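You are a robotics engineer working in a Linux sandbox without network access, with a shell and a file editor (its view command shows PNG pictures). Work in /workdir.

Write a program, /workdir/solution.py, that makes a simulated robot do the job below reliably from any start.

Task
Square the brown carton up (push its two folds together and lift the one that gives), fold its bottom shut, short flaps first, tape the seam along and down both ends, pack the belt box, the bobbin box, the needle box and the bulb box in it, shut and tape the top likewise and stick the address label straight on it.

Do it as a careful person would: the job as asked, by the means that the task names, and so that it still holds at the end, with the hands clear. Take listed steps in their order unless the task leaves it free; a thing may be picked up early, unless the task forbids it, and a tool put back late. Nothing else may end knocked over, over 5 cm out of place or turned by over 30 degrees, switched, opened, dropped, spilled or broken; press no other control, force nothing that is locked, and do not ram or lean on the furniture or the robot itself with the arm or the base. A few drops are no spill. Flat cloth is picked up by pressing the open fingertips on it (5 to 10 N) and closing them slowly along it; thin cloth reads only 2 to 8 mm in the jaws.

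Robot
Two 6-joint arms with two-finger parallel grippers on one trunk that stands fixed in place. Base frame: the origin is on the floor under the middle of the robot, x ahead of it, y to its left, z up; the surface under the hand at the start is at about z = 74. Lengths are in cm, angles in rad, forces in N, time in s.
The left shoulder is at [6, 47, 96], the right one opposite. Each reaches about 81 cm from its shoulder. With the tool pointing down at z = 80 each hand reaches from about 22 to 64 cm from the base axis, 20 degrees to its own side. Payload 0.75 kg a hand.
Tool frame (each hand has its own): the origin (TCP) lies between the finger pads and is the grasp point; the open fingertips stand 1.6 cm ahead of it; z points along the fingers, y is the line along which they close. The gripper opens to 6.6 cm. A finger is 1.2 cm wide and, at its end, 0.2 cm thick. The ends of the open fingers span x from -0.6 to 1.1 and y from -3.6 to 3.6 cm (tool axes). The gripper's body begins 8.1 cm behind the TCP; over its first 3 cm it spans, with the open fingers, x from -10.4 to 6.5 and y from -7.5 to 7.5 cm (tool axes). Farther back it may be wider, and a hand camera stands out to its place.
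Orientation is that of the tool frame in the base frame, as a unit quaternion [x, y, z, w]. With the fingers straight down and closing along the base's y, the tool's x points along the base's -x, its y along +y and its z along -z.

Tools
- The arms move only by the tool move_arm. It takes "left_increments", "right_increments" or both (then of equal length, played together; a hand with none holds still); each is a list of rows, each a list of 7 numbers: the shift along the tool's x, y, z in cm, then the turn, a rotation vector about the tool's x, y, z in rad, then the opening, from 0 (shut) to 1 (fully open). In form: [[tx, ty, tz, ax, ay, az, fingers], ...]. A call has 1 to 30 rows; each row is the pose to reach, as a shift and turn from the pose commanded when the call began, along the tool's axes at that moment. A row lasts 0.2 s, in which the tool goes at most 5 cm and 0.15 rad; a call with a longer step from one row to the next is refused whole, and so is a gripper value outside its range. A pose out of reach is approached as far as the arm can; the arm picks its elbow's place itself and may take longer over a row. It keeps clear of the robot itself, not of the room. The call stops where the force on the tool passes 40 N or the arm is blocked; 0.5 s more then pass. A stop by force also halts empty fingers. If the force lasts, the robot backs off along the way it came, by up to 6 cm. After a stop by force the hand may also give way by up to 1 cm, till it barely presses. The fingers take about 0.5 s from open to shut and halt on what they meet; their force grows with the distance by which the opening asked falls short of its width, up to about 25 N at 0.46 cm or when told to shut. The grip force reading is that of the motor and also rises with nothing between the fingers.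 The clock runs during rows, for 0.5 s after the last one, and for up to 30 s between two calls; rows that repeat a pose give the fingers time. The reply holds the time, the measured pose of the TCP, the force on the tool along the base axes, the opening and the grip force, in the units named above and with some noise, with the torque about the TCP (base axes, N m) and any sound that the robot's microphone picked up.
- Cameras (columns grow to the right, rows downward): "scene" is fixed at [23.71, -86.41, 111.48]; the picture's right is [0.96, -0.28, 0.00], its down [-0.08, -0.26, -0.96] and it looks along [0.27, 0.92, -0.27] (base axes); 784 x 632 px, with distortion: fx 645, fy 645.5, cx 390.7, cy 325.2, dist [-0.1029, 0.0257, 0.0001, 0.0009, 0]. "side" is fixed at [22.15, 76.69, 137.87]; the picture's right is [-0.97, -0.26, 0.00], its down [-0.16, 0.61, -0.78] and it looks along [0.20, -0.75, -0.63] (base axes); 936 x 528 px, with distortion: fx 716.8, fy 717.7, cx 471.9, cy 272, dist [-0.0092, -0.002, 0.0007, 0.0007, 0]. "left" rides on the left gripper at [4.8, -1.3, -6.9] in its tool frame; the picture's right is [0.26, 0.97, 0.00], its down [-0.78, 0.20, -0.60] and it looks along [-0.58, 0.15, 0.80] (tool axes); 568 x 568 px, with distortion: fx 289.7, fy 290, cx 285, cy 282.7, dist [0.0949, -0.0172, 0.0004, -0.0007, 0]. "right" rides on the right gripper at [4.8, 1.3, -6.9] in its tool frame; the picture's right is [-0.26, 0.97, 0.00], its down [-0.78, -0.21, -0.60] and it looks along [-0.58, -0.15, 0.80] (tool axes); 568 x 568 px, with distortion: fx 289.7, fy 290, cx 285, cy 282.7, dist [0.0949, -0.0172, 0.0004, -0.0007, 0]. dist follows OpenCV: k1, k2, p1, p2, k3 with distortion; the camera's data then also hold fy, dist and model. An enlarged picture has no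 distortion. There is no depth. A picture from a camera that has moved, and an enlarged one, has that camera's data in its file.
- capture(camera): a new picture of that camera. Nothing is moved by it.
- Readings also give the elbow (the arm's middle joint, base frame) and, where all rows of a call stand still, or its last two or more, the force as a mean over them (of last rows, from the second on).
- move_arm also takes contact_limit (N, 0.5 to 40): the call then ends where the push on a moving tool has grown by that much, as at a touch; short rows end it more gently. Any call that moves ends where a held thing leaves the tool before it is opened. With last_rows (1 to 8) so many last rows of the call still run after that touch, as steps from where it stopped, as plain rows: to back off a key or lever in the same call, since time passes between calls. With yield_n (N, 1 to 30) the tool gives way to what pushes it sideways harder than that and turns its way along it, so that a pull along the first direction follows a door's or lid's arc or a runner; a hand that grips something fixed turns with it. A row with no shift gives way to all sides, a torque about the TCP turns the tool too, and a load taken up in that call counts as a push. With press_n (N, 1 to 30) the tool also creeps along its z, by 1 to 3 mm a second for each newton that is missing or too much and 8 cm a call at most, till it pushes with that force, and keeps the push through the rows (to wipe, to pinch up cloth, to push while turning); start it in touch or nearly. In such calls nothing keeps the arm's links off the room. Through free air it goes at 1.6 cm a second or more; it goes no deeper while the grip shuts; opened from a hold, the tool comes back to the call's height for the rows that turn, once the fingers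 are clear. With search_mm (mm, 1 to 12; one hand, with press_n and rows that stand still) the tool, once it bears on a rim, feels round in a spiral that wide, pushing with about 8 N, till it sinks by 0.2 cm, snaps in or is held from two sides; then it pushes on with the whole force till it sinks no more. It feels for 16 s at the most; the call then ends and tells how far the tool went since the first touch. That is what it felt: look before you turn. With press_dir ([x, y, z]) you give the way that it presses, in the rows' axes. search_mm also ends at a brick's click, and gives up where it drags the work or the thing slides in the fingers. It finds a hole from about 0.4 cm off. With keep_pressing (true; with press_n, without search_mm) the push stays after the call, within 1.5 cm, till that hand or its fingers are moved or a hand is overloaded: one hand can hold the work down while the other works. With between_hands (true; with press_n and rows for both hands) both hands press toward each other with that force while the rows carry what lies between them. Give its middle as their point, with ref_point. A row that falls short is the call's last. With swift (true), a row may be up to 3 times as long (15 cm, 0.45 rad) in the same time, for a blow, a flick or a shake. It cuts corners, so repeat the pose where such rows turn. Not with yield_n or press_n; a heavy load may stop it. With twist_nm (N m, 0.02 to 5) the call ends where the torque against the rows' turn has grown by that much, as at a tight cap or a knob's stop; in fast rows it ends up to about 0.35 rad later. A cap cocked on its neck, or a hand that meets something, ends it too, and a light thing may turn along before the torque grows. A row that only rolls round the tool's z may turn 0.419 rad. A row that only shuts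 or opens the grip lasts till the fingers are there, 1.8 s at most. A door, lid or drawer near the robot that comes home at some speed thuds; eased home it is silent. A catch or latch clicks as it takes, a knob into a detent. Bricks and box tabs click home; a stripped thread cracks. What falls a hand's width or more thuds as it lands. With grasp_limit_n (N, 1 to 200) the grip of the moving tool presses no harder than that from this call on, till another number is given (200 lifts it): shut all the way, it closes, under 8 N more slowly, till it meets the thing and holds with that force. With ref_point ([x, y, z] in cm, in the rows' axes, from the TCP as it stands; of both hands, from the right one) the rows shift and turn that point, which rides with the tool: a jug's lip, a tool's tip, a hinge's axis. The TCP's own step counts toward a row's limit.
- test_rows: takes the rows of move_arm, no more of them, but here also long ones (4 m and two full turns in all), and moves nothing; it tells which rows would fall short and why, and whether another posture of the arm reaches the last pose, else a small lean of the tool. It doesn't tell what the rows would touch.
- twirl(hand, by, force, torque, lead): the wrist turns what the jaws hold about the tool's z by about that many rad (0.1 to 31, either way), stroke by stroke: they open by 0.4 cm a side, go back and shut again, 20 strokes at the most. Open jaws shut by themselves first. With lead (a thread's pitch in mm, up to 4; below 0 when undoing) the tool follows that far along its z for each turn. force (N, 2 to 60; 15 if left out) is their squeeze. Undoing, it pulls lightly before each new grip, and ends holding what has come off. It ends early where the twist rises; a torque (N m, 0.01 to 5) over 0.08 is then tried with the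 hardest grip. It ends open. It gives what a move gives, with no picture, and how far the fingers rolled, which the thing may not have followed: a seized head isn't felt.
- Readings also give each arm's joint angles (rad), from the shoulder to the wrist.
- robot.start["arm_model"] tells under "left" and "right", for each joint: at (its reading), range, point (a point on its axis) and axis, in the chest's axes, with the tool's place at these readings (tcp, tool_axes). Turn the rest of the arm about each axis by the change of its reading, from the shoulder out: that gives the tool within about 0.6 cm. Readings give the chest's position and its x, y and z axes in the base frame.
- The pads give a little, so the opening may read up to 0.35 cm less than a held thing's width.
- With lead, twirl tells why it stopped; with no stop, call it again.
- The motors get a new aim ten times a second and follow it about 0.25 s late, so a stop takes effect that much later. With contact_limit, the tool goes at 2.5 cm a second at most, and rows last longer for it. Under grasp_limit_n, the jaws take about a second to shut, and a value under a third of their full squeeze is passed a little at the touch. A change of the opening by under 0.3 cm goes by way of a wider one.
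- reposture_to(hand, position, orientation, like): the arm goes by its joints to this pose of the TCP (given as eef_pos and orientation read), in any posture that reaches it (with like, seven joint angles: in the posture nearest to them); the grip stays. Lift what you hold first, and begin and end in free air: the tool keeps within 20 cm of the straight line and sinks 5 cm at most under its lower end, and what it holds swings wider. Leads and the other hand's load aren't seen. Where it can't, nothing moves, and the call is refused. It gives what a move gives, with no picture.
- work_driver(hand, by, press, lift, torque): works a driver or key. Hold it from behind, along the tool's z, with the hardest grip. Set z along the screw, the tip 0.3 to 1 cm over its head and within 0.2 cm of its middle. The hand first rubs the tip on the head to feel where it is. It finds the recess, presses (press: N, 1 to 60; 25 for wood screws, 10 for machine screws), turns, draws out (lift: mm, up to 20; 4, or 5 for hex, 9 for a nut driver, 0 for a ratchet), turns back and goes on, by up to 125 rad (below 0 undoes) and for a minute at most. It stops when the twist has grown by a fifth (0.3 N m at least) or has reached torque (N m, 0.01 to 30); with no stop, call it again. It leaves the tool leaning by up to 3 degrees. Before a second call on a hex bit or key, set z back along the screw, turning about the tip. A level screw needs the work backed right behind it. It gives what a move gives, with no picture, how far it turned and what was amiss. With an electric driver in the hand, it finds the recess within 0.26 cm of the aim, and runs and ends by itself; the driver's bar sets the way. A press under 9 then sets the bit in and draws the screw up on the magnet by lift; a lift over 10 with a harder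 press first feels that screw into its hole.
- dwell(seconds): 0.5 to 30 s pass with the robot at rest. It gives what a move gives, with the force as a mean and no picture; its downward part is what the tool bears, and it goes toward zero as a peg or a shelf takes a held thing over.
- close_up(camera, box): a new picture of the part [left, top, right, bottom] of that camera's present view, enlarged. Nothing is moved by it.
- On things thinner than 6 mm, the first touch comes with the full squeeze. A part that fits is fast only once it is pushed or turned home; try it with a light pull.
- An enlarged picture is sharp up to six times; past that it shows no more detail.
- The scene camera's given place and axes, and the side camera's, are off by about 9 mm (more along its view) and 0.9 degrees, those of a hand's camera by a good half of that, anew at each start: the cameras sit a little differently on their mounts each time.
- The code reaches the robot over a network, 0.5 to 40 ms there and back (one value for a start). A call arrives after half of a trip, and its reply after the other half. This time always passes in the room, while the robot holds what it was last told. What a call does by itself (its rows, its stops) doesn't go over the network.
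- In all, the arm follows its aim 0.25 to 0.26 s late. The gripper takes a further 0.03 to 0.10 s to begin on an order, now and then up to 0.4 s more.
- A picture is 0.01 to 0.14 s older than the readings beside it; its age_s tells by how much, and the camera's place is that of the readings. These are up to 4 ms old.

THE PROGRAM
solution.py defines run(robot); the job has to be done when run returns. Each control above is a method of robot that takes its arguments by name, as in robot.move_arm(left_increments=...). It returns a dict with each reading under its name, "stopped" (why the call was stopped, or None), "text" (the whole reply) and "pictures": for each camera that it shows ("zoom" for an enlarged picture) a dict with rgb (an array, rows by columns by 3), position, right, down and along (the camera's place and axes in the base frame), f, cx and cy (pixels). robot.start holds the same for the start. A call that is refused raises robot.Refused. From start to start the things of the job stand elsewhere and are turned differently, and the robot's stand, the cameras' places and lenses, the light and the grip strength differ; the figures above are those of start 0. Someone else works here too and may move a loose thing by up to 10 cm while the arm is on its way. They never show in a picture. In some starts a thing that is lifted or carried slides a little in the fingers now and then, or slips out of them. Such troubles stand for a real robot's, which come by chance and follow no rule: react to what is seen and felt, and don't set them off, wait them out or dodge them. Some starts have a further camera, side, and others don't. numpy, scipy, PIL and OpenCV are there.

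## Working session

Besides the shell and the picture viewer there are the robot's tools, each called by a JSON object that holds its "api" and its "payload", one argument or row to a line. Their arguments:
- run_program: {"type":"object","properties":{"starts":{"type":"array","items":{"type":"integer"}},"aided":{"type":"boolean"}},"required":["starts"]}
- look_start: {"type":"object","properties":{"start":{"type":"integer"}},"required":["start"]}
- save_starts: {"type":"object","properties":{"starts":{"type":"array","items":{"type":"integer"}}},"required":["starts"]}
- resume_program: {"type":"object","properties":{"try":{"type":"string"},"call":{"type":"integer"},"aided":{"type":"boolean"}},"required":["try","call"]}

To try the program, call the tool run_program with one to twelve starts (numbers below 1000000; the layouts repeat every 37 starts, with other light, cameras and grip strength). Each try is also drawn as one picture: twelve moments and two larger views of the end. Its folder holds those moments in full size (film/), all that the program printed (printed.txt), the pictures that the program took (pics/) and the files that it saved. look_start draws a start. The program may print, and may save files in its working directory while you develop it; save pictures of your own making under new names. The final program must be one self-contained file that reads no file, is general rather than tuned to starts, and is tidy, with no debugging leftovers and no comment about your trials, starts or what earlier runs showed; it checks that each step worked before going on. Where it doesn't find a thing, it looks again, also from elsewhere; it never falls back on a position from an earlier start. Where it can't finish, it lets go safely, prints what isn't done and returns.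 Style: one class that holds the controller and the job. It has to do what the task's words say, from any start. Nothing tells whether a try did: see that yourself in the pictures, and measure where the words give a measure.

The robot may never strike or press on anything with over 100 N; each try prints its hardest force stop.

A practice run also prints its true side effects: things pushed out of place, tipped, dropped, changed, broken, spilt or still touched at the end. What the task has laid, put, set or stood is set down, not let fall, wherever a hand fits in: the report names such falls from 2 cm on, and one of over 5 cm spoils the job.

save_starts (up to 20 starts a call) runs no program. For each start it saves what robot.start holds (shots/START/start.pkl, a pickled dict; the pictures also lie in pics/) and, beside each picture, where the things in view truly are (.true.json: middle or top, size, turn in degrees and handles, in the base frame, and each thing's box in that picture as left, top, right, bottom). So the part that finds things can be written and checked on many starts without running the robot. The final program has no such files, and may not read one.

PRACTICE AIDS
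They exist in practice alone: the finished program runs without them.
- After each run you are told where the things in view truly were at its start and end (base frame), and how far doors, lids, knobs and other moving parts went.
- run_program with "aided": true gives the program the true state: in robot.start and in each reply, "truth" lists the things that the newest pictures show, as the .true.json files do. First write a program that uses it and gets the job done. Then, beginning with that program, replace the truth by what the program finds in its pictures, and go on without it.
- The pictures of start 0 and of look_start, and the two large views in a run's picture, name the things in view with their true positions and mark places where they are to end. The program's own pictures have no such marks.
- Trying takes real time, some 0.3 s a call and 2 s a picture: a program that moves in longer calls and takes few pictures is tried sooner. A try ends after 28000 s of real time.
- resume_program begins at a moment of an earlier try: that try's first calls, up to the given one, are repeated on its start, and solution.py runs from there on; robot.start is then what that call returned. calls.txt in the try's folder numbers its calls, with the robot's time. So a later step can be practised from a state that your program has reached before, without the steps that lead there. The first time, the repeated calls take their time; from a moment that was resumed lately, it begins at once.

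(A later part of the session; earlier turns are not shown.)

```bash
cd /workdir; cat lib/job.py | sed -n 1,520p
```

```text
from see import *
from collections import Counter
from functools import partial

LEDGE, FOLD = -HINGE[LONG] - FLAP, 11.7
UPSIDE_DOWN, UPRIGHT, CLASP = 86.6, 79.3, 82.95
BENT, ROOF, SPREAD = 133, 54, -35
# where each box lies along the carton, and on what height
SLOTS = {"belt box": (-3.0, 74.7), "bobbin box": (3.1, 74.7), "needle box": (0, 77.5), "bulb box": (0, 79.9)}
SHORT_STEPS = (0, 15, 30, 45, 60, 75, 90, 105, 120, 135, 145, 155)
TOP, END = 5.3, 11.35
ROLLER, ROLLER_RADIUS = np.array([13.7, -3.2, 0.1]), 1.2
GUN_SPHERES = np.array([(-13.5, 0, 0, 2), (-10, 0, 0, 2), (3.4, 2.65, 0, 6), (13.7, -3.2, 1.5, 1.7), (13.7, -3.2, -1.5, 1.7), (10.5, -1.2, 0, 3)])
GUN_GRIP = tip([-6.2, 0, -2.3], axes(-Z + X * 0.05, -Y))
GUN_WIDTH, GUN_SAG, GUN_NOSE = 2.3, 49, np.array([15, -3.2, -2.9])
GUN_HELD = inv(tip([-5.7, 0, -1.7], axes(-Z * np.cos(rad(GUN_SAG)) + X * np.sin(rad(GUN_SAG)), -Y)))
BITE, LABEL_SPOT = 1.6, frame((0, 3.3), 180, TOP)
TAPE_WAY = [(-15, 2.5, -10), (-15, -5, -20), (-12.5, 0.5, -20), (-10, 1.2, 0), (0, 1.2, 14), (11.8, 1.2, 45), (13.7, -0.4, 57), (12.5, -6, 57),
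            (14.5, -6.5, 30), (18, -5, 22), (19, 1, 15)]


def nearby(centre, *steps):
    """Places on a grid round a centre, the nearest first; an angle of 3 degrees counts like 1 cm."""
    moves = np.stack(np.meshgrid(*steps), -1).reshape(-1, 3)
    return [frame(p[:2], p[2]) for p in centre + moves[np.argsort(np.linalg.norm(moves / [1, 1, 3], axis=1), kind="stable")]]


def at_fold(h, skew, tilt, roll=1, gap=0.0, drop=0.5):
    """The fingers' flank against the lying carton's left or right fold."""
    s, f = OWN[h], rad(skew)
    point = np.array([0, s * (FOLD + gap), TABLE + 0.2]) + (h == RIGHT) * np.array([0, -15 * np.cos(f), 15 * np.sin(f) - drop])
    return tip(point, axes(-Z - Y * s * np.tan(rad(tilt)), X * s * roll))


def lower_tip(T):
    return np.array([0, -3.4 * np.sign(T[2, 1]), TIP])


def under_fold(skew, tilt, along, roll, gap=0.0):
    """The lower one of the open fingers under the lying carton's right fold."""
    f = rad(skew)
    return tip([along, -10.8 - 15 * np.cos(f) - gap, TABLE + 15 * np.sin(f)], axes(-Z + Y * np.tan(rad(tilt)), Y * roll), -3.4 * roll)


def on_ledge(pitch, turn, roll, back=0.0, height=BOARD):
    """The lower one of the open fingers at the strip of the lower layer that sticks out at the flat carton's near edge."""
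    R = rot(-Z * rad(turn)) @ axes(X * np.cos(rad(pitch)) - Z * np.sin(rad(pitch)), Z * roll)
    return tip([LEDGE - back - 0.6 * np.sin(rad(turn)), -1.5, TABLE + height], R, -3.4 * roll)


def on_upper_flap(skew, across, azimuth, roll, pitch, depth):
    """The jaws on the near flap of the lying sleeve's upper wall, in the sleeve's frame."""
    return tip([across, 7.5 * np.sin(rad(skew)) + BOARD / 2, LEDGE + depth], axes([np.tan(rad(azimuth)), -np.tan(rad(pitch)), 1], Y * roll))


def flap(kind, sign, angle):
    """The frame in the middle of an upper flap's hinge: x along it, y out of the outer face, z toward the free edge."""
    n, f = np.eye(3)[kind] * sign, rad(angle)
    return pose(n * HALF[kind] + Z * HINGE[kind], axes(Z * np.cos(f) - n * np.sin(f), n * np.cos(f) + Z * np.sin(f)))


def on_short_flap(h, angle, slant, gap=0.3):
    s = OWN[h]
    inward = np.interp(angle, [0, 90, 150], [20, 25, 0] if h == LEFT else [5, 8, 0])
    slant, across = np.interp(angle, [0, 150], [10, slant]), np.interp(angle, [90, 150], [0, (slant - 4) / 6])
    point = apply(flap(SHORT, s, angle), [0, gap, np.interp(angle, [0, 90, 135], [6.3, 5, 4])])
    return tip(point + Y * s * across, axes(-Z - X * s * np.tan(rad(inward)) + Y * s * np.tan(rad(slant)), -X * s))


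def on_long_flap(h, K, angle, gap=0.3):
    point = apply(K @ flap(LONG, -OWN[h], angle), [0, gap, np.interp(angle, [0, 90], [6.3, 5])])
    return tip(point, lean(-90, np.interp(angle, [0, 90], [30, 38])) if h == LEFT else lean(90, 40))


def beside_seam(K, height=0.0, along=3):
    return K @ tip([along, -6.3, TOP + height], lean(104, 38))


def astride(K, height, pitch, turn):
    """The open left fingers on both sides of the seam, pointing along it to its far end."""
    return K @ tip([4.5, 0, TOP + height], lean(180 + turn, pitch))


def on_wall(h, T, turned, slant, gap=0.0):
    """The fingertips at the middle of a long wall while the carton turns over; the left ones turn with it."""
    point = np.array([0, -OWN[h] * (8.2 + gap), 0])
    if h == LEFT:
        pitch = rad(36) * np.cos(rad(turned))
        return T @ tip(point, rot(Y * rad(slant)) @ axes(Y * np.cos(pitch) - Z * np.sin(pitch), X))
    facing = np.degrees(np.arctan2(-T[1, 1], -T[0, 1]))
    return tip(apply(T, point), lean(90 + (facing - 90) * (0.25 + slant / 60), 35))


def gun_at(along, height, angle):
    """The gun in the carton's frame, its roller at a point over the seam; the angle leans its handle forward."""
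    x, y = rot(Y * rad(angle)) @ -Z, rot(Y * rad(angle)) @ -X
    R = np.c_[x, y, np.cross(x, y)]
    return pose([along, 0, TOP + height] - R @ ROLLER, R)


def label_at(along, height, pitch):
    """The label with its pinched point at a place, that end sloping down toward the free one."""
    return pose([along, 0, height], rot(Y * rad(pitch))) @ pose(X * (LABEL[0] / 2 - BITE))


def hanging_label(sag):
    """The pinched third of the label and the rest, which hangs from it."""
    length, width = LABEL
    return {"label end": block([-length / 3, 0, 0], [length / 3, width, 0.02]),
            **placed(pose(-X * length / 6, rot(Y * rad(sag))), {"label": block([length / 3, 0, 0], [length * 2 / 3, width, 0.02])})}


def gun_spheres(held):
    return np.c_[apply(held, GUN_SPHERES[:, :3]), GUN_SPHERES[:, 3]]


class Job(Eyes):
    def __init__(self, robot):
        super().__init__(robot)
        self.done, self.level, self.feet, self.upper = 0, UPSIDE_DOWN, 0, (0, 0)
        self.gun_home, self.gun_out, self.bound_for, self.way_back = None, False, None, {}

    # ---- the order of the work

    def steps(self):
        """What there is to do, how it is done, and how many steps to go back where it fails."""
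        def shut(side):
            return [(f"move the carton to shut its {side}", self.to_work, 0), (f"fold the short {side} flaps", self.fold_short_flaps, 1),
                    (f"fold the long {side} flaps", self.fold_long_flaps, 1), ("take the tape gun", self.take_gun, 0),
                    (f"hold the {side} shut", self.hold_flaps, 1), (f"tape the {side}", self.tape, 2),
                    ("put the tape gun back", self.return_gun, 0), (f"check the {side}'s tape", self.check_tape, 4)]

        return [("find the things", self.survey, 0), ("ease the carton's creases", self.loosen, 0), ("push its folds together", self.squeeze, 1),
                ("stand it up", self.stand_up, 0), ("square it", self.square_up, 0), *shut("bottom"),
                ("turn the carton over", self.turn_over, 0), ("spread its flaps", self.spread_flaps, 0),
                *[(f"pack the {name}", partial(self.pack_box, name), 0) for name in BOXES], *shut("top"),
                ("take the address label", self.take_label, 0), ("lay it on the carton", self.lay_label, 1), ("press it on", self.press_label, 0)]

    def work(self):
        steps, failures = self.steps(), Counter()
        while self.done < len(steps):
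            what, step, back = steps[self.done]
            try:
                step()
                self.done += 1
                self.save(what)
            except (Stuck, ValueError, self.robot.Refused) as trouble:
                print(f"Could not {what}: {trouble}.")
                self.trouble(what)
                failures[self.done] += 1
                self.let_go()
                if failures[self.done] > 3:
                    print("Not done:", "; ".join(what for what, _, _ in steps[self.done:]) + ".")
                    return
                self.done -= back
        print("The carton is packed, taped and labelled.")

    def let_go(self):
        """Puts down what the hands hold and takes them out of the way."""
        actions = [self.set_back, *[partial(self.withdraw, h) for h in HANDS], self.return_gun, *[partial(self.park, h) for h in HANDS]]
        for action in actions:
            with suppress(Stuck, self.robot.Refused):
                action()

    def set_back(self):
        """Takes a held thing back along the way by which it was lifted, and lets go of it there."""
        ways, self.way_back = self.way_back, {}
        if ways and all(self.grips(h, self.held_width) for h in ways):
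            h = next(iter(ways))
            i = int(np.argmin([span(self.at(h), T, 5, 0.5) for T in ways[h]]))
            if len(ways) == 1:
                self.travel(h, ways[h][i], margin=1, ignore=self.held_name)
            self.move(**{h: way[i::-1] for h, way in ways.items()}, speed=5, hold=1)

    def withdraw(self, h):
        """Backs a hand out of whatever it touches; unless it has the tape gun, it opens a little first."""
        if not (h == RIGHT and self.has_gun()):
            self.move(grip={h: min(self.gap(h) / FULL_GAP + 0.15, 1)}, hold=2)
            self.load[h] = np.zeros((0, 4))
        T = self.goal(h)
        ways = [[T, shift(T, Z * up - T[:3, 2] * back), shift(T, Z * (up + rise) - T[:3, 2] * back)]
                for rise in (7, 3) for up, back in ((1, 4), (3, 1), (1, 1))]
        self.move(**{h: self.best(ways, lambda way: self.rate(h, way[1:], ("carton",)), enough=0.5)[0]}, speed=5)

    def grips(self, h, width):
        return max(width - 0.6, width / 4) < self.gap(h) < max(width + 0.4, 1.7)

    def lift(self, name, width, **ways):
        """Checks that the shut jaws hold a thing that wide, and notes the way by which it can be set back."""
        self.say("gaps", [self.gap(h) for h in ways])
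        if not all(self.grips(h, width) for h in ways):
            raise Stuck(f"the jaws missed the {name}")
        self.way_back, self.held_name, self.held_width = ways, name, width

    def release(self, **openings):
        self.move(grip=openings, hold=2)
        self.way_back = {}
        for h in openings:
            self.load[h] = np.zeros((0, 4))

    # ---- choosing places and ways

    def room_for(self, solids):
        """How far the carton, given as blocks, stays from the other things and from toppling over the table's edge."""
        others = [solid for name, solid in self.solids.items() if not name.startswith(("carton", "table"))]
        points = np.concatenate([apply(T, np.array(grid((-1, -0.5, 0, 0.5, 1), (0,), (-1, 1)))[:, :3] * half) for T, half in solids.values()])
        return min(block_distances(points, others).min(), block_distances(corners(dict(enumerate(others))), solids.values()).min(),
                   points[:, 0].mean() - self.edge - 4.5)

    def around(self, T, solids):
        """The known solids with the carton elsewhere."""
        return {**{name: solid for name, solid in self.solids.items() if not name.startswith("carton")}, **placed(T, solids)}

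    def pick_way(self, h, T, ways, enough=1.5, **options):
        """The roomiest of some ways that are given in the frame T, and its room."""
        return self.best(ways, lambda way: self.rate(h, T @ np.array(way), **options), enough=enough)

    def line_up(self, T, choose, find, openings):
        """Brings hands to the start of their ways at a thing and looks again, till the thing is where it was expected."""
        def approach():
            for h, way in ways.items():
                if self.opening[h] != openings[h] or span(self.goal(h), T @ way[0], 2, 0.12) > 1:
                    self.travel(h, T @ way[0], opening=openings[h], margin=1.5)
            self.settle(*ways)

        for attempt in range(4):
            ways = {h: way for h in openings for way, room in [choose(h, T)] if room > -1.5}
            if len(ways) < len(openings):
                raise Stuck("the hands have no room to work")
            approach()
            expected, T = T, find()
            if span(expected, T, 1.5, 0.1) < 1:
                approach()
                return T, ways
        raise Stuck("a thing does not stay in its place")

    def glances(self, *hands):
        return [self.look("scene")] + [self.look(h) for h in hands if self.gap(h) > 3.5]

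    # ---- squaring up

    def find_lying(self, skew=None, hands=HANDS, leeway=(12, 12, 20, 8, 0.01)):
        guess = np.r_[self.places["carton"][:3], self.places["carton"][3] if skew is None else skew, 0]
        x = self.find("carton", RIGHT, lying_carton, "brown", guess, leeway, self.glances(*hands))
        self.note("carton", frame(x[:2], x[2]), lying_carton(*x[3:]))
        return frame(x[:2], x[2])

    def expect_carton(self, T, *shape):
        self.places["carton"] = np.r_[T[:2, 3], heading(T), shape]

    def fold_way(self, h, L):
        """Down to the table beside a fold."""
        ways = [[shift(at_fold(h, FLAT, tilt, roll, 1), Z * z) for z in (4, 0)]
                for roll in (-OWN[h], OWN[h]) for tilt in ((17, 10) if h == LEFT else (25, 21, 17, 13))]
        return self.pick_way(h, L, ways, 1.1, ignore=("arm", "carton", "table"), opening=0.7)

    def drag_way(self, h, L, goal):
        """Down onto the flat carton near a fold, and along with it to a goal."""
        steps = [(inv(L) @ blend(L, goal, share), z) for share, z in ((0, 4), (0, 0.6), (0.1, 0.6), (0.5, 0.6), (1, 0.6))]
        ways = [[T @ shift(at_fold(h, FLAT, tilt, roll, -4), [along, 0, z]) for T, z in steps]
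                for tilt in (8, 16, 24) for along in (0, -5) for roll in (-OWN[h], OWN[h])]
        return self.pick_way(h, L, ways, ignore=("arm", "carton", "table"), opening=0.7)

    def ledge_way(self, L):
        ways = [[on_ledge(pitch, turn, roll, *at) for at in ((2, 3.5), (2, 0), (-0.5, BOARD))]
                for turn in (0, 20, 40) for pitch in (38, 44) for roll in (1, -1)]
        return self.pick_way(LEFT, L, ways, 0.9, ignore=("arm", "carton"), touch=("table",), opening=1)

    def hook_way(self, L):
        ways = [[shift(under_fold(0, tilt, along, roll, 1.4), Z * z) for z in (4, 0)]
                + [under_fold(skew, tilt + skew, along, roll) for skew in (0, 7, 14, 20)]
                for tilt in (32, 27, 22) for along in (0, -3, 3) for roll in (1, -1)]
        return self.pick_way(RIGHT, L, ways, 0.6, ignore=("arm", "carton", "table"), opening=1)

    def push(self, h, T, force, point=(0, 0, TIP)):
        return self.loaded(h, T, np.asarray(force, float), point)

    def between_folds(self, h, L, way, force, skew=FLAT, extra=-3 * Z):
        """The pose at which a hand, that came by this way, presses on its fold of the lying carton."""
        R = way[0][:3, :3]
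        roll = np.sign(R[0, 1]) * OWN[h]
        tilt = np.interp(skew, [25, 70], [np.degrees(np.arccos(-R[2, 2])), 26 if h == RIGHT or roll < 0 else 38])
        T = L @ at_fold(h, skew, tilt, roll, 0, np.interp(skew, [20, 70], [0.5, 1.7]))
        return self.push(h, shift(T, Z * np.interp(skew, [50, 62], [0, 1.2 * (h == LEFT)])), -OWN[h] * force * L[:3, 1] + extra)

    def tips_apart(self):
        return np.linalg.norm(self.tip_at(LEFT) - self.tip_at(RIGHT))

    def make_room(self):
        """Presses on the flat carton and slides it to where the hands have room to open it."""
        shapes = [lying_carton(skew) for skew in (FLAT, 16, 30)]
        ratings = (*[lambda L, shape=shape: self.room_for(placed(L, shape)) - 0.3 for shape in shapes],
                   *[lambda L, h=h: self.fold_way(h, L)[1] - 0.2 for h in HANDS], lambda L: self.ledge_way(L)[1], lambda L: self.hook_way(L)[1] + 0.3)
        x = self.places["carton"]
        L = frame(x[:2], x[2])
        goal, room = self.best(nearby(x[:3], np.arange(-4, 11), np.arange(-7, 6), np.arange(-20, 17, 4)), *ratings, enough=0.9)
        self.say("place", x[:3], goal[:2, 3], heading(goal), room)
        for attempt in range(4):
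            if self.best([L], *ratings)[1] > room - 0.6:
                break
            L, ways = self.line_up(L, lambda h, L: self.drag_way(h, L, goal), self.find_lying, {LEFT: 0.7, RIGHT: 0.7})
            ways = {h: L @ np.array(self.drag_way(h, L, goal)[0]) for h in HANDS}
            self.move(**{h: [way[0], self.push(h, way[1], -5 * Z)] for h, way in ways.items()}, speed=5, hold=1)
            self.mark("pressed")
            self.move(**{h: [self.push(h, T, np.clip((way[-1] - way[1])[:3, 3], -1.5, 1.5) - 5 * Z) for T in way[2:]] for h, way in ways.items()}, speed=4, hold=1)
            self.mark("slid")
            self.move(**{h: [shift(self.at(h), Z * z) for z in (0.5, 4)] for h in HANDS})
            self.expect_carton(goal, FLAT)
            L = self.find_lying()
            self.say("dragged to", self.places["carton"])
        return L

    def touch_table(self, h, above, table, point=(0, 0, TIP)):
        """Sets a fingertip down on the table, and tells by how much that is higher than at the given pose."""
        self.move(**{h: [above, self.push(h, table, -4 * Z, point)]}, speed=4, hold=1)
        return apply(self.at(h), point)[2] - apply(table, point)[2]

    def skim(self, h, level, direction, *distances):
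        """Leads a fingertip along just over the table; one that leans would jam if it slid on it."""
        self.move(**{h: level}, speed=3)
        self.creep(h, *(shift(level, direction * d) for d in distances))

    def pin_ledge(self, L, way):
        """Slides the left fingertip onto the ledge and presses it down; tells whether it is there."""
        above, table, ledge = L @ np.array(way)
        blade, ahead = lower_tip(table), L[:3, 0]
        floor = TABLE + self.touch_table(LEFT, above, table, blade)
        self.skim(LEFT, shift(table, Z * (floor - TABLE + 0.65)), ahead, 0.6, 1.2, 1.8, 3.0)
        self.mark("edge")
        self.move(left=self.push(LEFT, shift(self.at(LEFT), -Z * 0.3), ahead * 1.5 - Z * 11, blade), speed=3, hold=1)
        self.mark("pin")
        self.say("floor", floor, "pin", apply(self.at(LEFT), blade)[2] - floor)
        return apply(self.at(LEFT), blade)[2] - floor < 0.6

    def loosen(self):
        """Eases the creases: a left fingertip holds the lower layer down while the right fold is lifted."""
        for attempt in range(4):
            L, ways = self.line_up(self.make_room(), lambda h, L: self.ledge_way(L) if h == LEFT else self.hook_way(L),
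                                   self.find_lying, {LEFT: 1.0, RIGHT: 1.0})
            hook, pinned = L @ np.array(ways[RIGHT]), self.pin_ledge(L, ways[LEFT])
            if pinned:
                rise = Z * (self.touch_table(RIGHT, *hook[:2], lower_tip(hook[1])) + 0.3)
                self.skim(RIGHT, shift(hook[1], rise), L[:3, 1], 0.4, 0.9, 1.4)
                self.mark("hooked")
                arc = zip([shift(hook[2], rise), *hook[3:]], (-0.5, 1, 1, 1))
                self.move(right=[self.push(RIGHT, T, L[:3, 1] * 5 + Z * up, lower_tip(T)) for T, up in arc], speed=4, hold=1)
                self.mark("lift")
                self.call("dwell", seconds=10)
                self.move(right=[*hook[-2:0:-1], hook[0]], speed=6)
            self.move(left=[shift(self.at(LEFT), Z * 0.4), shift(self.at(LEFT), Z * 0.6 - L[:3, 0] * 1.5), L @ ways[LEFT][0]], speed=4)
            self.find_lying(FLAT + 1)
            if pinned:
                return
        raise Stuck("the carton's creases could not be eased")

    def squeeze(self):
        """Pushes the two folds together and lifts the right one."""
        def go(*steps):
            self.move(**{h: [self.between_folds(h, L, ways[h], force, skew, Z * np.interp(skew, [FLAT, 12, 45, 54], lifts))
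                             for skew, force in steps] for h, lifts in ((LEFT, (-7, -7, -4, 0)), (RIGHT, (-1, 2, 2, 0)))}, speed=4, hold=1)

        def insist(condition, trouble):
            self.say("tips apart", self.tips_apart())
            if not condition:
                self.move(**{h: [shift(self.at(h), L[:3, 1] * OWN[h] * 0.5 + Z * z) for z in (0.3, 4)] for h in HANDS}, speed=5)
                self.find_lying(leeway=(8, 8, 20, 12, 0.01))
                raise Stuck(trouble)

        x = self.places["carton"]
        L, ways = self.line_up(frame(x[:2], x[2]), self.fold_way, self.find_lying, {LEFT: 0.7, RIGHT: 0.7})
        rises = {h: self.touch_table(h, *L @ np.array(ways[h])) for h in HANDS}
        self.mark("on table")
        insist(max(rises.values()) < 0.9, "the fingers do not get down beside the folds")
        slack = apply(inv(L), self.tip_at(LEFT))[1] - FOLD
        self.skim(RIGHT, shift(L @ ways[RIGHT][1], Z * (rises[RIGHT] + 0.3)), L[:3, 1], *np.linspace(0.4, 1.2 + slack, 3))
        self.mark("skimmed")
        L = L @ pose([0, slack, rises[LEFT] / 2])
        for force in (4, 12):
            go((FLAT, force))
            insist(self.tips_apart() > 37, "the fingers slip over the folds")
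        self.mark("clamp")
        go((12, 12), (22, 12), (32, 11), (45, 8))
        self.mark("45")
        insist(33 < self.tips_apart() < 36.3, "the carton did not open")
        go((54, 6), (62, 4), (70, 3), (82, 2))
        self.mark("80")
        self.call("dwell", seconds=20)
        self.move(right=[self.between_folds(RIGHT, L, ways[RIGHT], 0, skew, 0) for skew in (70, 55, 40)])
        self.move(left=[shift(self.at(LEFT), L[:3, 1] * 0.8 + Z * z) for z in (1, 5)], right=shift(self.goal(RIGHT), Z * 1.5 - L[:3, 1] * 3.5))
        self.find_lying(40, leeway=(6, 6, 15, 15, 0.01))
        self.mark("rest")
        if self.places["carton"][3] < 24:
            raise Stuck("the carton fell flat again")

    # ---- the standing carton

    def carton(self):
        return frame(self.places["carton"][:2], self.places["carton"][2], self.level)

    def expect_flaps(self, short, long):
        self.upper = short, long
        self.note("carton", self.carton(), standing_carton(90, self.upper, self.feet))

    def find_standing(self, K=None, skew=90, doubt=2, reach=12):
        """Looks for the standing carton near a pose; doubt is how many degrees its skew may be off, and much doubt calls for a wider view."""
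        def shape(skew, *upper):
            return placed(pose(Z * self.level), standing_carton(skew, upper, self.feet))

        K = self.carton() if K is None else K
        if doubt > 5:
            self.note("carton", shift(K, -Z * self.level), shape(skew, *self.upper))
        views = [self.look_from(h, K[:3, 3], 36) for h in HANDS] + [self.look("scene")] if doubt > 5 else self.glances(*HANDS)
        x = self.find("carton", RIGHT, shape, "brown", np.r_[K[:2, 3], heading(K), skew, np.resize(self.upper, 4)],
                      (reach, reach, 20, doubt, 8, 8, 8, 8), views)
        self.note("carton", frame(x[:2], x[2]), shape(*x[3:]))
        self.say("standing", x)
        return self.carton()

    def tipping_grips(self, h, L, skew):
        """The roomiest ways to pinch the lying carton's upper flap, as numbers for on_upper_flap."""
        solids = self.around(L, lying_carton(skew))
        grips = [(skew, u, -OWN[h] * azimuth, roll, pitch)
                 for azimuth in (15, 25, 35, 45, 55, 65) for pitch in (8, 16, 24) for u in (0, -3, 3) for roll in (OWN[h], -OWN[h])]
        rooms = [min(self.rate(h, [L @ lying(skew) @ on_upper_flap(*grip, depth) for depth in (-1.5, 2.7)], touch=("carton",), opening=0.6, solids=solids), 1.2)
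                 for grip in grips]
        return [grips[i] for i in np.argsort(np.negative(rooms), kind="stable")[:24] if rooms[i] > -0.9]

    def tipping_way(self, h, L, K, skew, grips):
        """A hand pinches the lying carton's upper flap and tips the carton up into the pose K."""
        parts, way = carton_parts(skew=skew), []
        for s, lift in zip((0, 0.17, 0.33, 0.5, 0.67, 0.83, 1, 1), (0, 1, 2.5, 3.5, 3.5, 2.8, 1.8, -0.3)):
            T = blend(L @ lying(skew), K @ pose(np.zeros(3), rot(X * np.pi)), s)
            way.append(inv(L) @ shift(T, Z * (TABLE + lift - corners(placed(T, parts))[..., 2].min())))
        ways = ([shift(way[0] @ on_upper_flap(*grip, pitch, -1.5), Z * z) for z in (5, 0)]
                + [T @ on_upper_flap(*grip, pitch - k * (pitch > 8), 2.7) for k, T in enumerate(way)] + [way[-1] @ on_upper_flap(*grip, pitch - 7, -1.8)]
                for *grip, pitch in grips)
        return self.pick_way(h, L, ways, 1.0, ignore=("arm", "carton"), opening=0.6)

    def stand_up(self):
        """Tips the opened carton onto its top flaps."""
        if self.bound_for is not None:
            with suppress(Stuck):
                return self.find_standing(self.bound_for, self.places["carton"][3] + 5, 10)
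            self.find_lying(leeway=(12, 12, 30, 10, 0.01))
        x = self.places["carton"]
        L, skew = frame(x[:2], x[2]), x[3]
        grips = {h: self.tipping_grips(h, L, skew) for h in HANDS}
        places = nearby([39, (L @ lying(skew))[1, 3], 90], np.arange(-2, 5, 2), np.arange(-4, 9, 3), np.arange(-20, 21, 10))
        (K, h), room = self.best([(shift(K, Z * UPSIDE_DOWN), h) for K in places for h in HANDS],
                                 lambda o: self.room_for(placed(o[0], standing_carton(skew))) - 0.5,
                                 lambda o: min(self.bend_way(h, o[0], skew)[1] for h in HANDS),
                                 lambda o: self.tipping_way(o[1], L, o[0], skew, grips[o[1]])[1], enough=0.9)
        self.say("stand at", K[:2, 3], heading(K), h, room)
        self.park(HANDS[h == LEFT])
        L, ways = self.line_up(L, lambda h, L: self.tipping_way(h, L, K, skew, grips[h]), self.find_lying, {h: 0.6})
        way = list(L @ np.array(ways[h]))
        self.move(**{h: way[:2]}, speed=5)
        self.creep(h, blend(way[1], way[2], 0.25), way[2])
        self.move(grip={h: 0}, hold=2, grasp_limit_n=200)
        self.mark("pinch")
        self.lift("carton", BOARD, **{h: way[2:-1]})
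        self.bound_for = K
        self.move(**{h: way[3:-1]}, turn=0.5)
        self.mark("stood")
        self.release(**{h: 0.6})
        self.move(**{h: way[-1]})
        self.find_standing(K, skew=skew + 5, doubt=10)

    def bend_grips(self, h, K, skew, slant, roll, lift=0):
        """A pinch on a long flap, near the corner that is sharp at first."""
        s, f = OWN[h], rad(skew)
        return K @ tip([s * (6.3 + 7.5 * np.cos(f)), s * (7.5 * np.sin(f) + BOARD / 2), -LEDGE - 3.2 + lift],
                       axes(-Z - X * s * np.tan(rad(slant)), Y * roll))

    def bend_way(self, h, K, skew, goal=None):
        """From above the flap down to it, and on till the carton is bent far past square at the goal."""
        goal = K if goal is None else goal
        path = [(K, skew, 4.5), (K, skew, 0)] + [(blend(K, goal, s), skew + (BENT - skew) * s, 0) for s in (0.2, 0.4, 0.6, 0.8, 1) if goal is not K]
        ways = [[inv(K) @ self.bend_grips(h, T, f, slant, roll, lift) for T, f, lift in path]
                for slant in (25, 33, 40) for roll in (-OWN[h], OWN[h])]
        return self.pick_way(h, K, ways, ignore=("arm", "carton"), opening=0.5)

    def square_up(self):
        """Pinches both long flaps and pushes the folds on, far past square, so that the carton springs back to square."""
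        for attempt in range(4):
            K, skew = self.carton(), self.places["carton"][3]
            if skew > 85:
                return
            goal, room = self.best([shift(T, Z * self.level) for T in nearby([38, -3, 70], np.arange(-3, 7, 3), np.arange(-18, 13, 3), np.arange(-20, 41, 10))],
                                   lambda T: min(self.room_for(placed(blend(K, T, s), standing_carton(skew + (BENT - skew) * s))) for s in (0.5, 1)) - 0.5,
                                   *[lambda T, h=h: self.slide_way(h, T, T)[1] for h in HANDS],
                                   *[lambda T, h=h: self.bend_way(h, K, skew, T)[1] for h in HANDS], enough=1.2)
            self.say("bend at", goal[:2, 3], heading(goal), room)
            K, ways = self.line_up(K, lambda h, K: self.bend_way(h, K, skew, goal), lambda: self.find_standing(skew=skew, doubt=4), {LEFT: 0.55, RIGHT: 0.55})
            ways = {h: list(K @ np.array(way)) for h, way in ways.items()}
            self.move(**{h: ways[h][:2] for h in HANDS}, speed=6)
            self.move(grip={LEFT: 0, RIGHT: 0}, hold=2, grasp_limit_n=200)
            self.mark("pinched")
            self.lift("carton", BOARD, **{h: ways[h][1:] for h in HANDS})
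            tips = {h: [apply(T, [0, 0, TIP]) for T in ways[h][1:]] for h in HANDS}
            toward = [unit(a - b) for a, b in zip(tips[LEFT], tips[RIGHT])]
            pushes = {h: [self.push(h, T, -OWN[h] * u * force) for T, u, force in zip(ways[h][1:], toward, (0, 2, 3.5, 5, 7, 10))] for h in HANDS}
            self.move(**{h: pushes[h][1:] for h in HANDS}, speed=5, hold=2)
            self.mark("bent")
            self.say("tips apart", self.tips_apart(), np.linalg.norm(tips[LEFT][-1] - tips[RIGHT][-1]))
            self.call("dwell", seconds=20)
            grips = {h: inv(self.bend_grips(h, goal, BENT, 0, 1)) @ ways[h][-1] for h in HANDS}
            back = {h: [self.bend_grips(h, goal, f, 0, 1) @ grips[h] for f in (120, 105, 90)] for h in HANDS}
            self.move(**back, speed=6, hold=1)
            self.release(left=0.55, right=0.55)
            self.move(**{h: shift(back[h][-1], Z * 5) for h in HANDS})
            self.find_standing(goal, skew=88, doubt=8)
            self.mark("square")
        raise Stuck("the carton does not stay square")

    def slide_way(self, h, K, goal, lifted=True):
        """A pinch on a short flap, from above it to where the carton is set down."""
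        s, steps = OWN[h], [(0, 4.5), (0, 0), *[(share, 0.8 * lifted) for share in np.linspace(0, 1, 5)], (1, -0.2), (1, 4.5)]
        ways = [[inv(K) @ shift(blend(K, goal, share), Z * z) @ tip([s * HALF[SHORT], 0, HINGE[SHORT] + 4.5], axes(-Z + Y * s * np.tan(rad(slant)), X * roll))
                 for share, z in steps] for slant in (10, 22, 35, 0, -12) for roll in (-s, s)]
```

```bash
cd /workdir; cat lib/job.py | sed -n 520,800p
```

```text
                 for share, z in steps] for slant in (10, 22, 35, 0, -12) for roll in (-s, s)]
        return self.pick_way(h, K, ways, ignore=("arm", "carton"), opening=0.55)

    def slide(self, goal):
        """Takes the open carton by its short flaps and carries it just over the table; where only one hand reaches, that drags it."""
        for attempt in range(7):
            K = self.carton()
            if span(K, goal, 1.3, 0.08) < 1:
                return
            hands = [h for h in HANDS if self.slide_way(h, K, K)[1] > -1] or HANDS
            shares = (1, 0.7, 0.5, 0.3) if len(hands) == 2 else (0.4, 0.2)
            stop = self.best([blend(K, goal, share) for share in shares], *[lambda T, h=h: self.slide_way(h, K, T)[1] for h in hands], enough=0.6)[0]
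            K, ways = self.line_up(K, lambda h, K: self.slide_way(h, K, stop, len(hands) - 1), self.find_standing, dict.fromkeys(hands, 0.55))
            ways = {h: list(K @ np.array(way)) for h, way in ways.items()}
            self.move(**{h: ways[h][:2] for h in hands}, speed=6)
            self.move(grip=dict.fromkeys(hands, 0), hold=2, grasp_limit_n=200)
            self.lift("carton", BOARD, **{h: ways[h][1:-1] for h in hands})
            self.move(**{h: ways[h][2:-1] for h in hands}, speed=7, turn=0.45, hold=1)
            self.mark("carried")
            self.release(**dict.fromkeys(hands, 0.55))
            self.move(**{h: ways[h][-1] for h in hands})
            self.find_standing(stop)
        raise Stuck("the carton does not get to its place")

    # ---- shutting and taping

    def short_way(self, h, K):
        ways = [[shift(on_short_flap(h, 0, slant, 1.8), Z * z) for z in (2.8, 0)] + [on_short_flap(h, a, slant) for a in SHORT_STEPS]
                for slant in (9, 13, 17)]
        return self.pick_way(h, K, ways, ignore=("arm", "carton"), opening=0)

    def long_way(self, h, K):
        start = self.upper[LONG]
        way = [on_long_flap(h, K, start, gap) for gap in (4, 2)] + [on_long_flap(h, K, a) for a in np.linspace(start, 90, 8)]
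        return self.pick_way(h, K, [list(inv(K) @ np.array(way))], ignore=("arm", "carton"), opening=0)

    def tape_room(self, K, turns=(0,)):
        """The hands' room for taping, with the carton turned by each of some angles."""
        ways = [[K @ frame((0, 0), turn) @ gun_at(*at) @ inv(GUN_HELD) for at in TAPE_WAY] for turn in turns]
        return min(*[self.rate(RIGHT, way, ("arm", "carton", "gun"), opening=0.3, load=gun_spheres(GUN_HELD)) for way in ways],
                   self.rate(LEFT, [beside_seam(K, 3), beside_seam(K)], ("arm", "carton"), opening=0))

    def work_place(self):
        """Where the hands can shut and tape the carton; the empty one turns a little while its flaps are folded."""
        K, parts, closed = self.carton(), standing_carton(90, self.upper, self.feet), standing_carton(90, (90, 90), 90)
        places = [shift(T, Z * self.level) for T in nearby([37.5, -11, 147], np.arange(-4.5, 8, 1.5), np.arange(-4.5, 17, 1.5), np.arange(-15, 22, 3))]
        goal, room = self.best(places, lambda T: self.tape_room(T, (0,) if self.feet else (-7, 2)),
                               lambda T: self.label_grip(T, self.around(T, closed))[1] + 0.3 if self.feet else np.inf,
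                               *[lambda T, h=h, way=way: way(h, T)[1] for h in HANDS for way in (self.short_way, self.long_way)],
                               lambda T: self.hold_way(LEFT, T)[1], lambda T: min(self.room_for(placed(blend(K, T, s), parts)) for s in (0.5, 1)),
                               *[lambda T, h=h: self.slide_way(h, T, T)[1] for h in HANDS], enough=1.3)
        self.say("work at", goal[:2, 3], heading(goal), room)
        return goal

    def to_work(self):
        self.slide(self.work_place())

    def fold(self, K, kind, ways, angles, force):
        """Both hands shut their fingers and follow their ways, pushing two flaps through these angles."""
        self.move(**{h: K @ ways[h][0] for h in HANDS}, grip={LEFT: 0, RIGHT: 0}, hold=1)
        pushes = {h: [self.push(h, K @ T, -(K @ flap(kind, OWN[h] * (1 - 2 * kind), a))[:3, 1] * np.interp(a, [angles[0], 40 + angles[0] / 2, angles[-1]], [0, 2, force]))
                      for T, a in zip(ways[h][2:], angles)] for h in HANDS}
        self.move(**{h: [K @ ways[h][1]] + pushes[h] for h in HANDS}, speed=6, hold=1)
        short = max(self.tip_at(h)[2] - apply(K @ ways[h][-1], Z * TIP)[2] for h in HANDS)
        self.say("fold short by", short)
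        return short < 1.6

    def fold_short_flaps(self):
        """Presses both short flaps deep into the carton and holds them there, so that they spring back to level."""
        K, ways = self.line_up(self.carton(), self.short_way, self.find_standing, {LEFT: 0.7, RIGHT: 0.7})
        self.fold(K, SHORT, ways, SHORT_STEPS, 3.5)
        self.mark("short 155")
        self.call("dwell", seconds=20)
        self.move(**{h: [shift(K @ ways[h][i], Z * z) for i, z in ((-2, 0), (-3, 0.3), (-5, 0.8), (-7, 1), (-8, 6))] for h in HANDS})
        self.expect_flaps(90, self.upper[LONG])
        self.mark("short free")

    def fold_long_flaps(self):
        """Shuts both long flaps and holds them, so that they spring back to a low roof only."""
        K, ways = self.line_up(self.carton(), self.long_way, self.find_standing, {LEFT: 0.7, RIGHT: 0.7})
        if not self.fold(K, LONG, ways, np.linspace(self.upper[LONG], 90, 8), 7):
            raise Stuck("they do not go down")
        self.mark("long 90")
        self.call("dwell", seconds=20)
        self.move(**{h: [on_long_flap(h, K, a, gap) for a, gap in ((90, 0.3), (70, 0.5), (50, 1), (45, 3))] for h in HANDS})
        self.expect_flaps(90, ROOF)
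        self.mark("long free")
        self.move(grip={LEFT: 0.7, RIGHT: 0.7}, hold=1)
        if self.tape_room(self.find_standing()) < -1:
            self.carry(self.work_place())

    def gun_way(self, h, G):
        """From above the handle down to it; the hand is turned a little where its wrist would be at its stop."""
        ways = [[shift(GUN_GRIP, Z * z) @ pose(np.zeros(3), rot(Z * rad(turn))) for z in (9, 0, 21)] for turn in (0, 2, -2, 4, -4, 6, -6, 8, -8)]
        return self.best(ways, lambda way: self.rate(h, G @ np.array(way), ("arm", "gun", "table"), opening=0.8), enough=0.2)

    def take_gun(self):
        """Lifts the gun by its handle; it swings down in the jaws till the handle's end rests against the palm."""
        x = self.places["tape gun"]
        G, ways = self.line_up(frame(x[:2], x[2], GUN_HEIGHT), self.gun_way,
                               lambda: self.find_gun([self.look(RIGHT)], self.places["tape gun"], (12, 12, 30)), {RIGHT: 0.8})
        P = G @ self.gun_way(RIGHT, G)[0][1]
        if self.gun_home is None or span(G, self.gun_home, 3.5, 0.25) > 1:
            self.gun_home = G
        self.move(right=[shift(P, Z * 6), shift(P, Z * 2.5)])
        self.creep(RIGHT, shift(P, Z * 1.2), P)
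        self.move(grip={RIGHT: 0}, hold=3, grasp_limit_n=200)
        self.mark("gun grip")
        self.lift("tape gun", GUN_WIDTH, right=[P])
        self.way_back, self.gun_out, self.held = {}, True, GUN_HELD
        self.forget("gun")
        self.move(right=shift(P, Z * 21), speed=6, hold=4)
        self.load[RIGHT] = gun_spheres(self.held)
        self.mark("gun up")
        if not self.has_gun():
            raise Stuck("it slipped from the jaws")

    def has_gun(self):
        return self.gun_out and self.gap(RIGHT) > GUN_WIDTH - 0.8

    def hold_way(self, h, K):
        ways = [[astride(np.eye(4), height, pitch, turn) for height in (7, 0)] for turn in (0, -8, 8) for pitch in (52, 58)]
        return self.pick_way(h, K, ways, ignore=("arm", "carton"), opening=1)

    def hold_flaps(self):
        """Presses both long flaps down with the open left fingers."""
        K, ways = self.line_up(self.carton(), self.hold_way, self.find_standing, {LEFT: 1.0})
        above, down = K @ np.array(ways[LEFT])
        self.move(left=[above] + [self.push(LEFT, blend(above, down, s), -force * Z) for s, force in ((0.55, 1), (1, 10), (1, 16))], speed=5, hold=2)
        self.expect_flaps(90, 90)
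        self.mark("held")
        self.say("held at", self.tip_at(LEFT)[2] - self.level - TOP)
        if self.tip_at(LEFT)[2] > self.level + TOP + 1.6:
            raise Stuck("the flaps do not go down")

    def sight_gun(self):
        """Measures with the left camera how the gun sits in the right jaws."""
        view = self.look(LEFT)
        view["pose"] = inv(self.at(RIGHT)) @ view["pose"]

        def held(x):
            return pose(x[:3], rot(rad(x[3:]))) @ GUN_HELD

        x, tally = fit_outline([view, dict(view, colour="red", part=1)], lambda x: placed(held(x), GUN_BODY), np.zeros(6),
                               [0.6, 0.1, 0.6, 2, 8, 2], "red or orange", reaches=(40, 24, 14, 8, 5, 4))
        self.held = held(x)
        self.load[RIGHT] = gun_spheres(self.held)
        self.say("gun", x, tally.tolist())

    def roll(self, K, *steps, speed=4):
        """Leads the roller through steps of place, height, the gun's angle, and the push along the seam and down."""
        way = []
        for along, height, angle, ahead, down in (np.r_[step, 0, 0][:5] for step in steps):
            G = K @ gun_at(along, height, angle)
            T = self.within_reach(RIGHT, G @ inv(self.held), apply(G, ROLLER))
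            way.append(self.push(RIGHT, T, K[:3, 0] * ahead - Z * down, apply(self.held, ROLLER)))
        self.move(right=way, speed=speed, turn=0.4)

    def lay(self, K, rips, approach, stroke, retreat, sides=(0, 0.9, -0.9, 1.7, -1.7, 0), least=1):
        """Rolls a stretch of tape on; where the roll is not heard to unwind, it goes over it again a little to one side."""
        self.heard = []
        for count, side in enumerate(sides, 1):
            T = K @ pose(Y * side)
            self.roll(T, *approach, speed=7)
            self.settle(RIGHT)
            self.mark("approach")
            self.roll(T, *stroke)
            self.mark("stroke")
            if count == len(sides) or count >= least and self.heard.count("rip") >= rips:
                return T
            self.say("no rips at" if count >= least else "again", side, stroke[0])
            self.roll(T, *retreat)

    def tape(self):
        """Rolls the tape up the far end, along the seam and down the near end, and cuts it."""
        K, wall, top = self.carton(), END + ROLLER_RADIUS, ROLLER_RADIUS
        G = K @ gun_at(-15, 2.5, -10)
        self.travel(RIGHT, self.within_reach(RIGHT, G @ inv(self.held), apply(G, ROLLER)), pace=0.6, margin=1)
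        self.sight_gun()
        self.lay(K, 1, [(-15.5, 0, -15), (-15, -5, -20)], [(-wall, -5, -20, 2), (-wall, -5, -20, 6), (-wall, -0.5, -20, 6), (-wall, 0.5, -20, 4)],
                 [(-wall, 0.5, -20), (-15, 0.5, -20)])
        self.roll(K, (-wall, 1, -20), (-wall - 0.3, top + 1.3, -10), (-10.5, top + 1.3, 0))
        self.sight_gun()
        T = self.lay(K, 2, [(-10.5, top + 1.2, 0)], [(-10.5, top, 0, 0, 8), (-2.5, top, 6, 1, 8), (-2.5, top, 6, 0, 8)],
                     [(-2.5, top + 1.5, 6), (-10.5, top + 1.5, 0)]) @ pose(-Y * 0.4)
        self.move(left=shift(self.goal(LEFT), Z * 7))
        self.travel(LEFT, beside_seam(K, 3), opening=0, margin=1)
        self.move(left=self.push(LEFT, beside_seam(K), -12 * Z), speed=5)
        self.roll(T, (2, top, 11, 1, 10), (10.3, top, 16, 1, 10))
        self.mark("at 10")
        self.roll(T, (11.8, top, 45, 1, 6), (wall, top + 0.3, 48), (wall + 1.2, top, 55))
        self.lay(T, 1, [(wall + 1.2, -0.4, 57)], [(wall, -0.4, 57, -6.5), (wall, -5.5, 57, -6.5, 1)], [(wall + 1.2, -5.5, 57)],
                 (0, -1, -1.8, 0.9, -0.6), 2)
        self.heard = []
        self.roll(K, (wall, -6, 50), (wall + 2, -6.5, 30), (18, -5, 22), speed=6)
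        for at in ((19, 1, 15), (19, 5, 10), (22, 5, 10)):
            if "snap" not in self.heard:
                self.roll(K, at, speed=6)
        self.mark("cut")
        self.move(left=shift(self.goal(LEFT), Z * 7))

    def return_gun(self):
        """Sets the gun's head down where it lay and lowers the handle, which swings back in the jaws."""
        if not self.has_gun():
            return
        G = self.gun_home @ pose(-X)
        R, pad = (G @ self.gun_way(RIGHT, G)[0][1])[:3, :3], np.array([0, 0, 1.0])
        sag = np.arcsin(-(R @ self.held[:3, 0])[2])
        grips = [apply(turn_about(G, apply(G, GUN_NOSE), G[:3, 1] * a) @ inv(self.held), pad) for a in np.linspace(sag, 0, 6)]
        arc = [pose(np.maximum(p - R @ pad, [-99, -99, TABLE + TIP + 0.6]), R) for p in grips]
        self.travel(RIGHT, shift(arc[0], Z * 4), pace=0.6, margin=1)
        self.settle(RIGHT)
        self.mark("over its place")
        self.move(right=arc, speed=5, hold=1)
        self.mark("laid")
        self.release(right=0.8)
        self.gun_out = False
        self.move(right=shift(arc[-1], Z * 10))
        self.find_gun([self.look(RIGHT)], np.r_[G[:2, 3], heading(G)], (6, 6, 20))

    def check_tape(self):
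        """Looks at both ends and along the seam: everywhere the colour must differ from that of the board beside it."""
        def blueness(view, F, along, across):
            uv = project(view, apply(F, np.array(grid(along + np.linspace(-0.5, 0.5, 5), across, (0,)))[:, :3]))
            red, _, blue = view["rgb"][tuple(uv[sample(view["hidden"], uv, 1, 0) == 0].round().astype(int).T[::-1])].T
            return np.median(blue / (red + 1.0)) if len(red) > 10 else np.nan

        self.park(LEFT)
        K = self.find_standing()
        faces = [(h, K @ pose([OWN[h] * END, 0, TOP - 2.7], axes(X * OWN[h], Y)), (-1.3, 1.3)) for h in (RIGHT, LEFT)]
        for h, F, bare in faces + [(LEFT, K @ pose(Z * TOP), np.linspace(-9.7, 9.7, 7))]:
            views = []
            while len(bare):
                if len(views) == 3:
                    self.say("bare", h, F[2, 2].round(), np.array(bare))
                    raise Stuck("a stretch of the seam is bare")
                views.append(self.look_from(h, apply(F, [np.mean(bare), 0, 0]), 29, views, F[:3, 2]))
                bare = [spot for spot in bare if not abs(blueness(views[-1], F, spot, np.linspace(-1.3, 1.3, 6))
                                                         - blueness(views[-1], F, spot, np.r_[-6:-3.9:0.5, 4:6.1:0.5])) > 0.08]

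    # ---- turning over and packing

    def carrying_way(self, K, goal):
        """The poses of the carton's middle on its way just over the table, each with the angle by which it has turned over."""
        start, end = (shift(T, Z * (CLASP - T[2, 3])) for T in (K, goal))
        return [(T, 0) for T in (start, *(shift(blend(start, end, s), Z * 1.8) for s in np.linspace(0, 1, 5)), shift(end, -Z * 0.3))]

    def turning_way(self, K, goal, height, sense, lag=0):
        """The like from upside down to upright."""
        start, end = (shift(T, Z * (CLASP - T[2, 3])) for T in (K, goal))
        high = frame([np.clip(goal[0, 3], 35.5, 40), goal[1, 3]], 180, height)
        steps = ([(start, 0)] + [(blend(shift(start, Z * 3), high, s), 0) for s in (0, 0.33, 0.67)] + [(high, a) for a in range(0, 180, 15)]
                 + [(T, 180 + lag) for T in (high, blend(high, shift(end, Z * 3), 0.5), shift(end, Z * 3), shift(end, -Z * 0.3))])
        return [(T @ pose(np.zeros(3), rot(Y * rad(a * sense))), a) for T, a in steps]

    def clasp_slant(self, h, steps, slants=(0, 12, 24, 34)):
        """The slant at which a hand has most room from beside a long wall to it and along with the carton, and that room."""
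        def way(slant):
            return [on_wall(h, T, a, slant, gap) for (T, a), gap in [(steps[0], 2.5), *((step, 0) for step in steps), (steps[-1], 2.5)]]

        return self.best(slants, lambda slant: self.rate(h, way(slant), ("arm", "carton"), opening=float(h == LEFT)), enough=1.2)

    def clasped_parts(self):
        return placed(pose(Z * (self.level - CLASP)), standing_carton(90, self.upper, self.feet))

    def clasp_ratings(self, steps):
        """How to rate an option for which steps(option) gives the clasped carton's poses."""
        parts = self.clasped_parts()
        return (*[lambda option, h=h: self.clasp_slant(h, steps(option))[1] for h in HANDS],
                lambda option: min(self.room_for(placed(T, parts)) for T, _ in steps(option)[1:]) - 0.5)

    def clasp(self, steps):
        """Takes the carton between the open left and the shut right fingers; steps(K) gives its way from K on."""
        def choose(h, K):
            way = steps(K)
            slant, room = self.clasp_slant(h, way)
            return [inv(K) @ on_wall(h, *way[0], slant, 2.5)], room

        K = self.line_up(self.carton(), choose, self.find_standing, {LEFT: 1.0, RIGHT: 0.0})[0]
        way = steps(K)
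        self.slants = {h: self.clasp_slant(h, way)[0] for h in HANDS}
```

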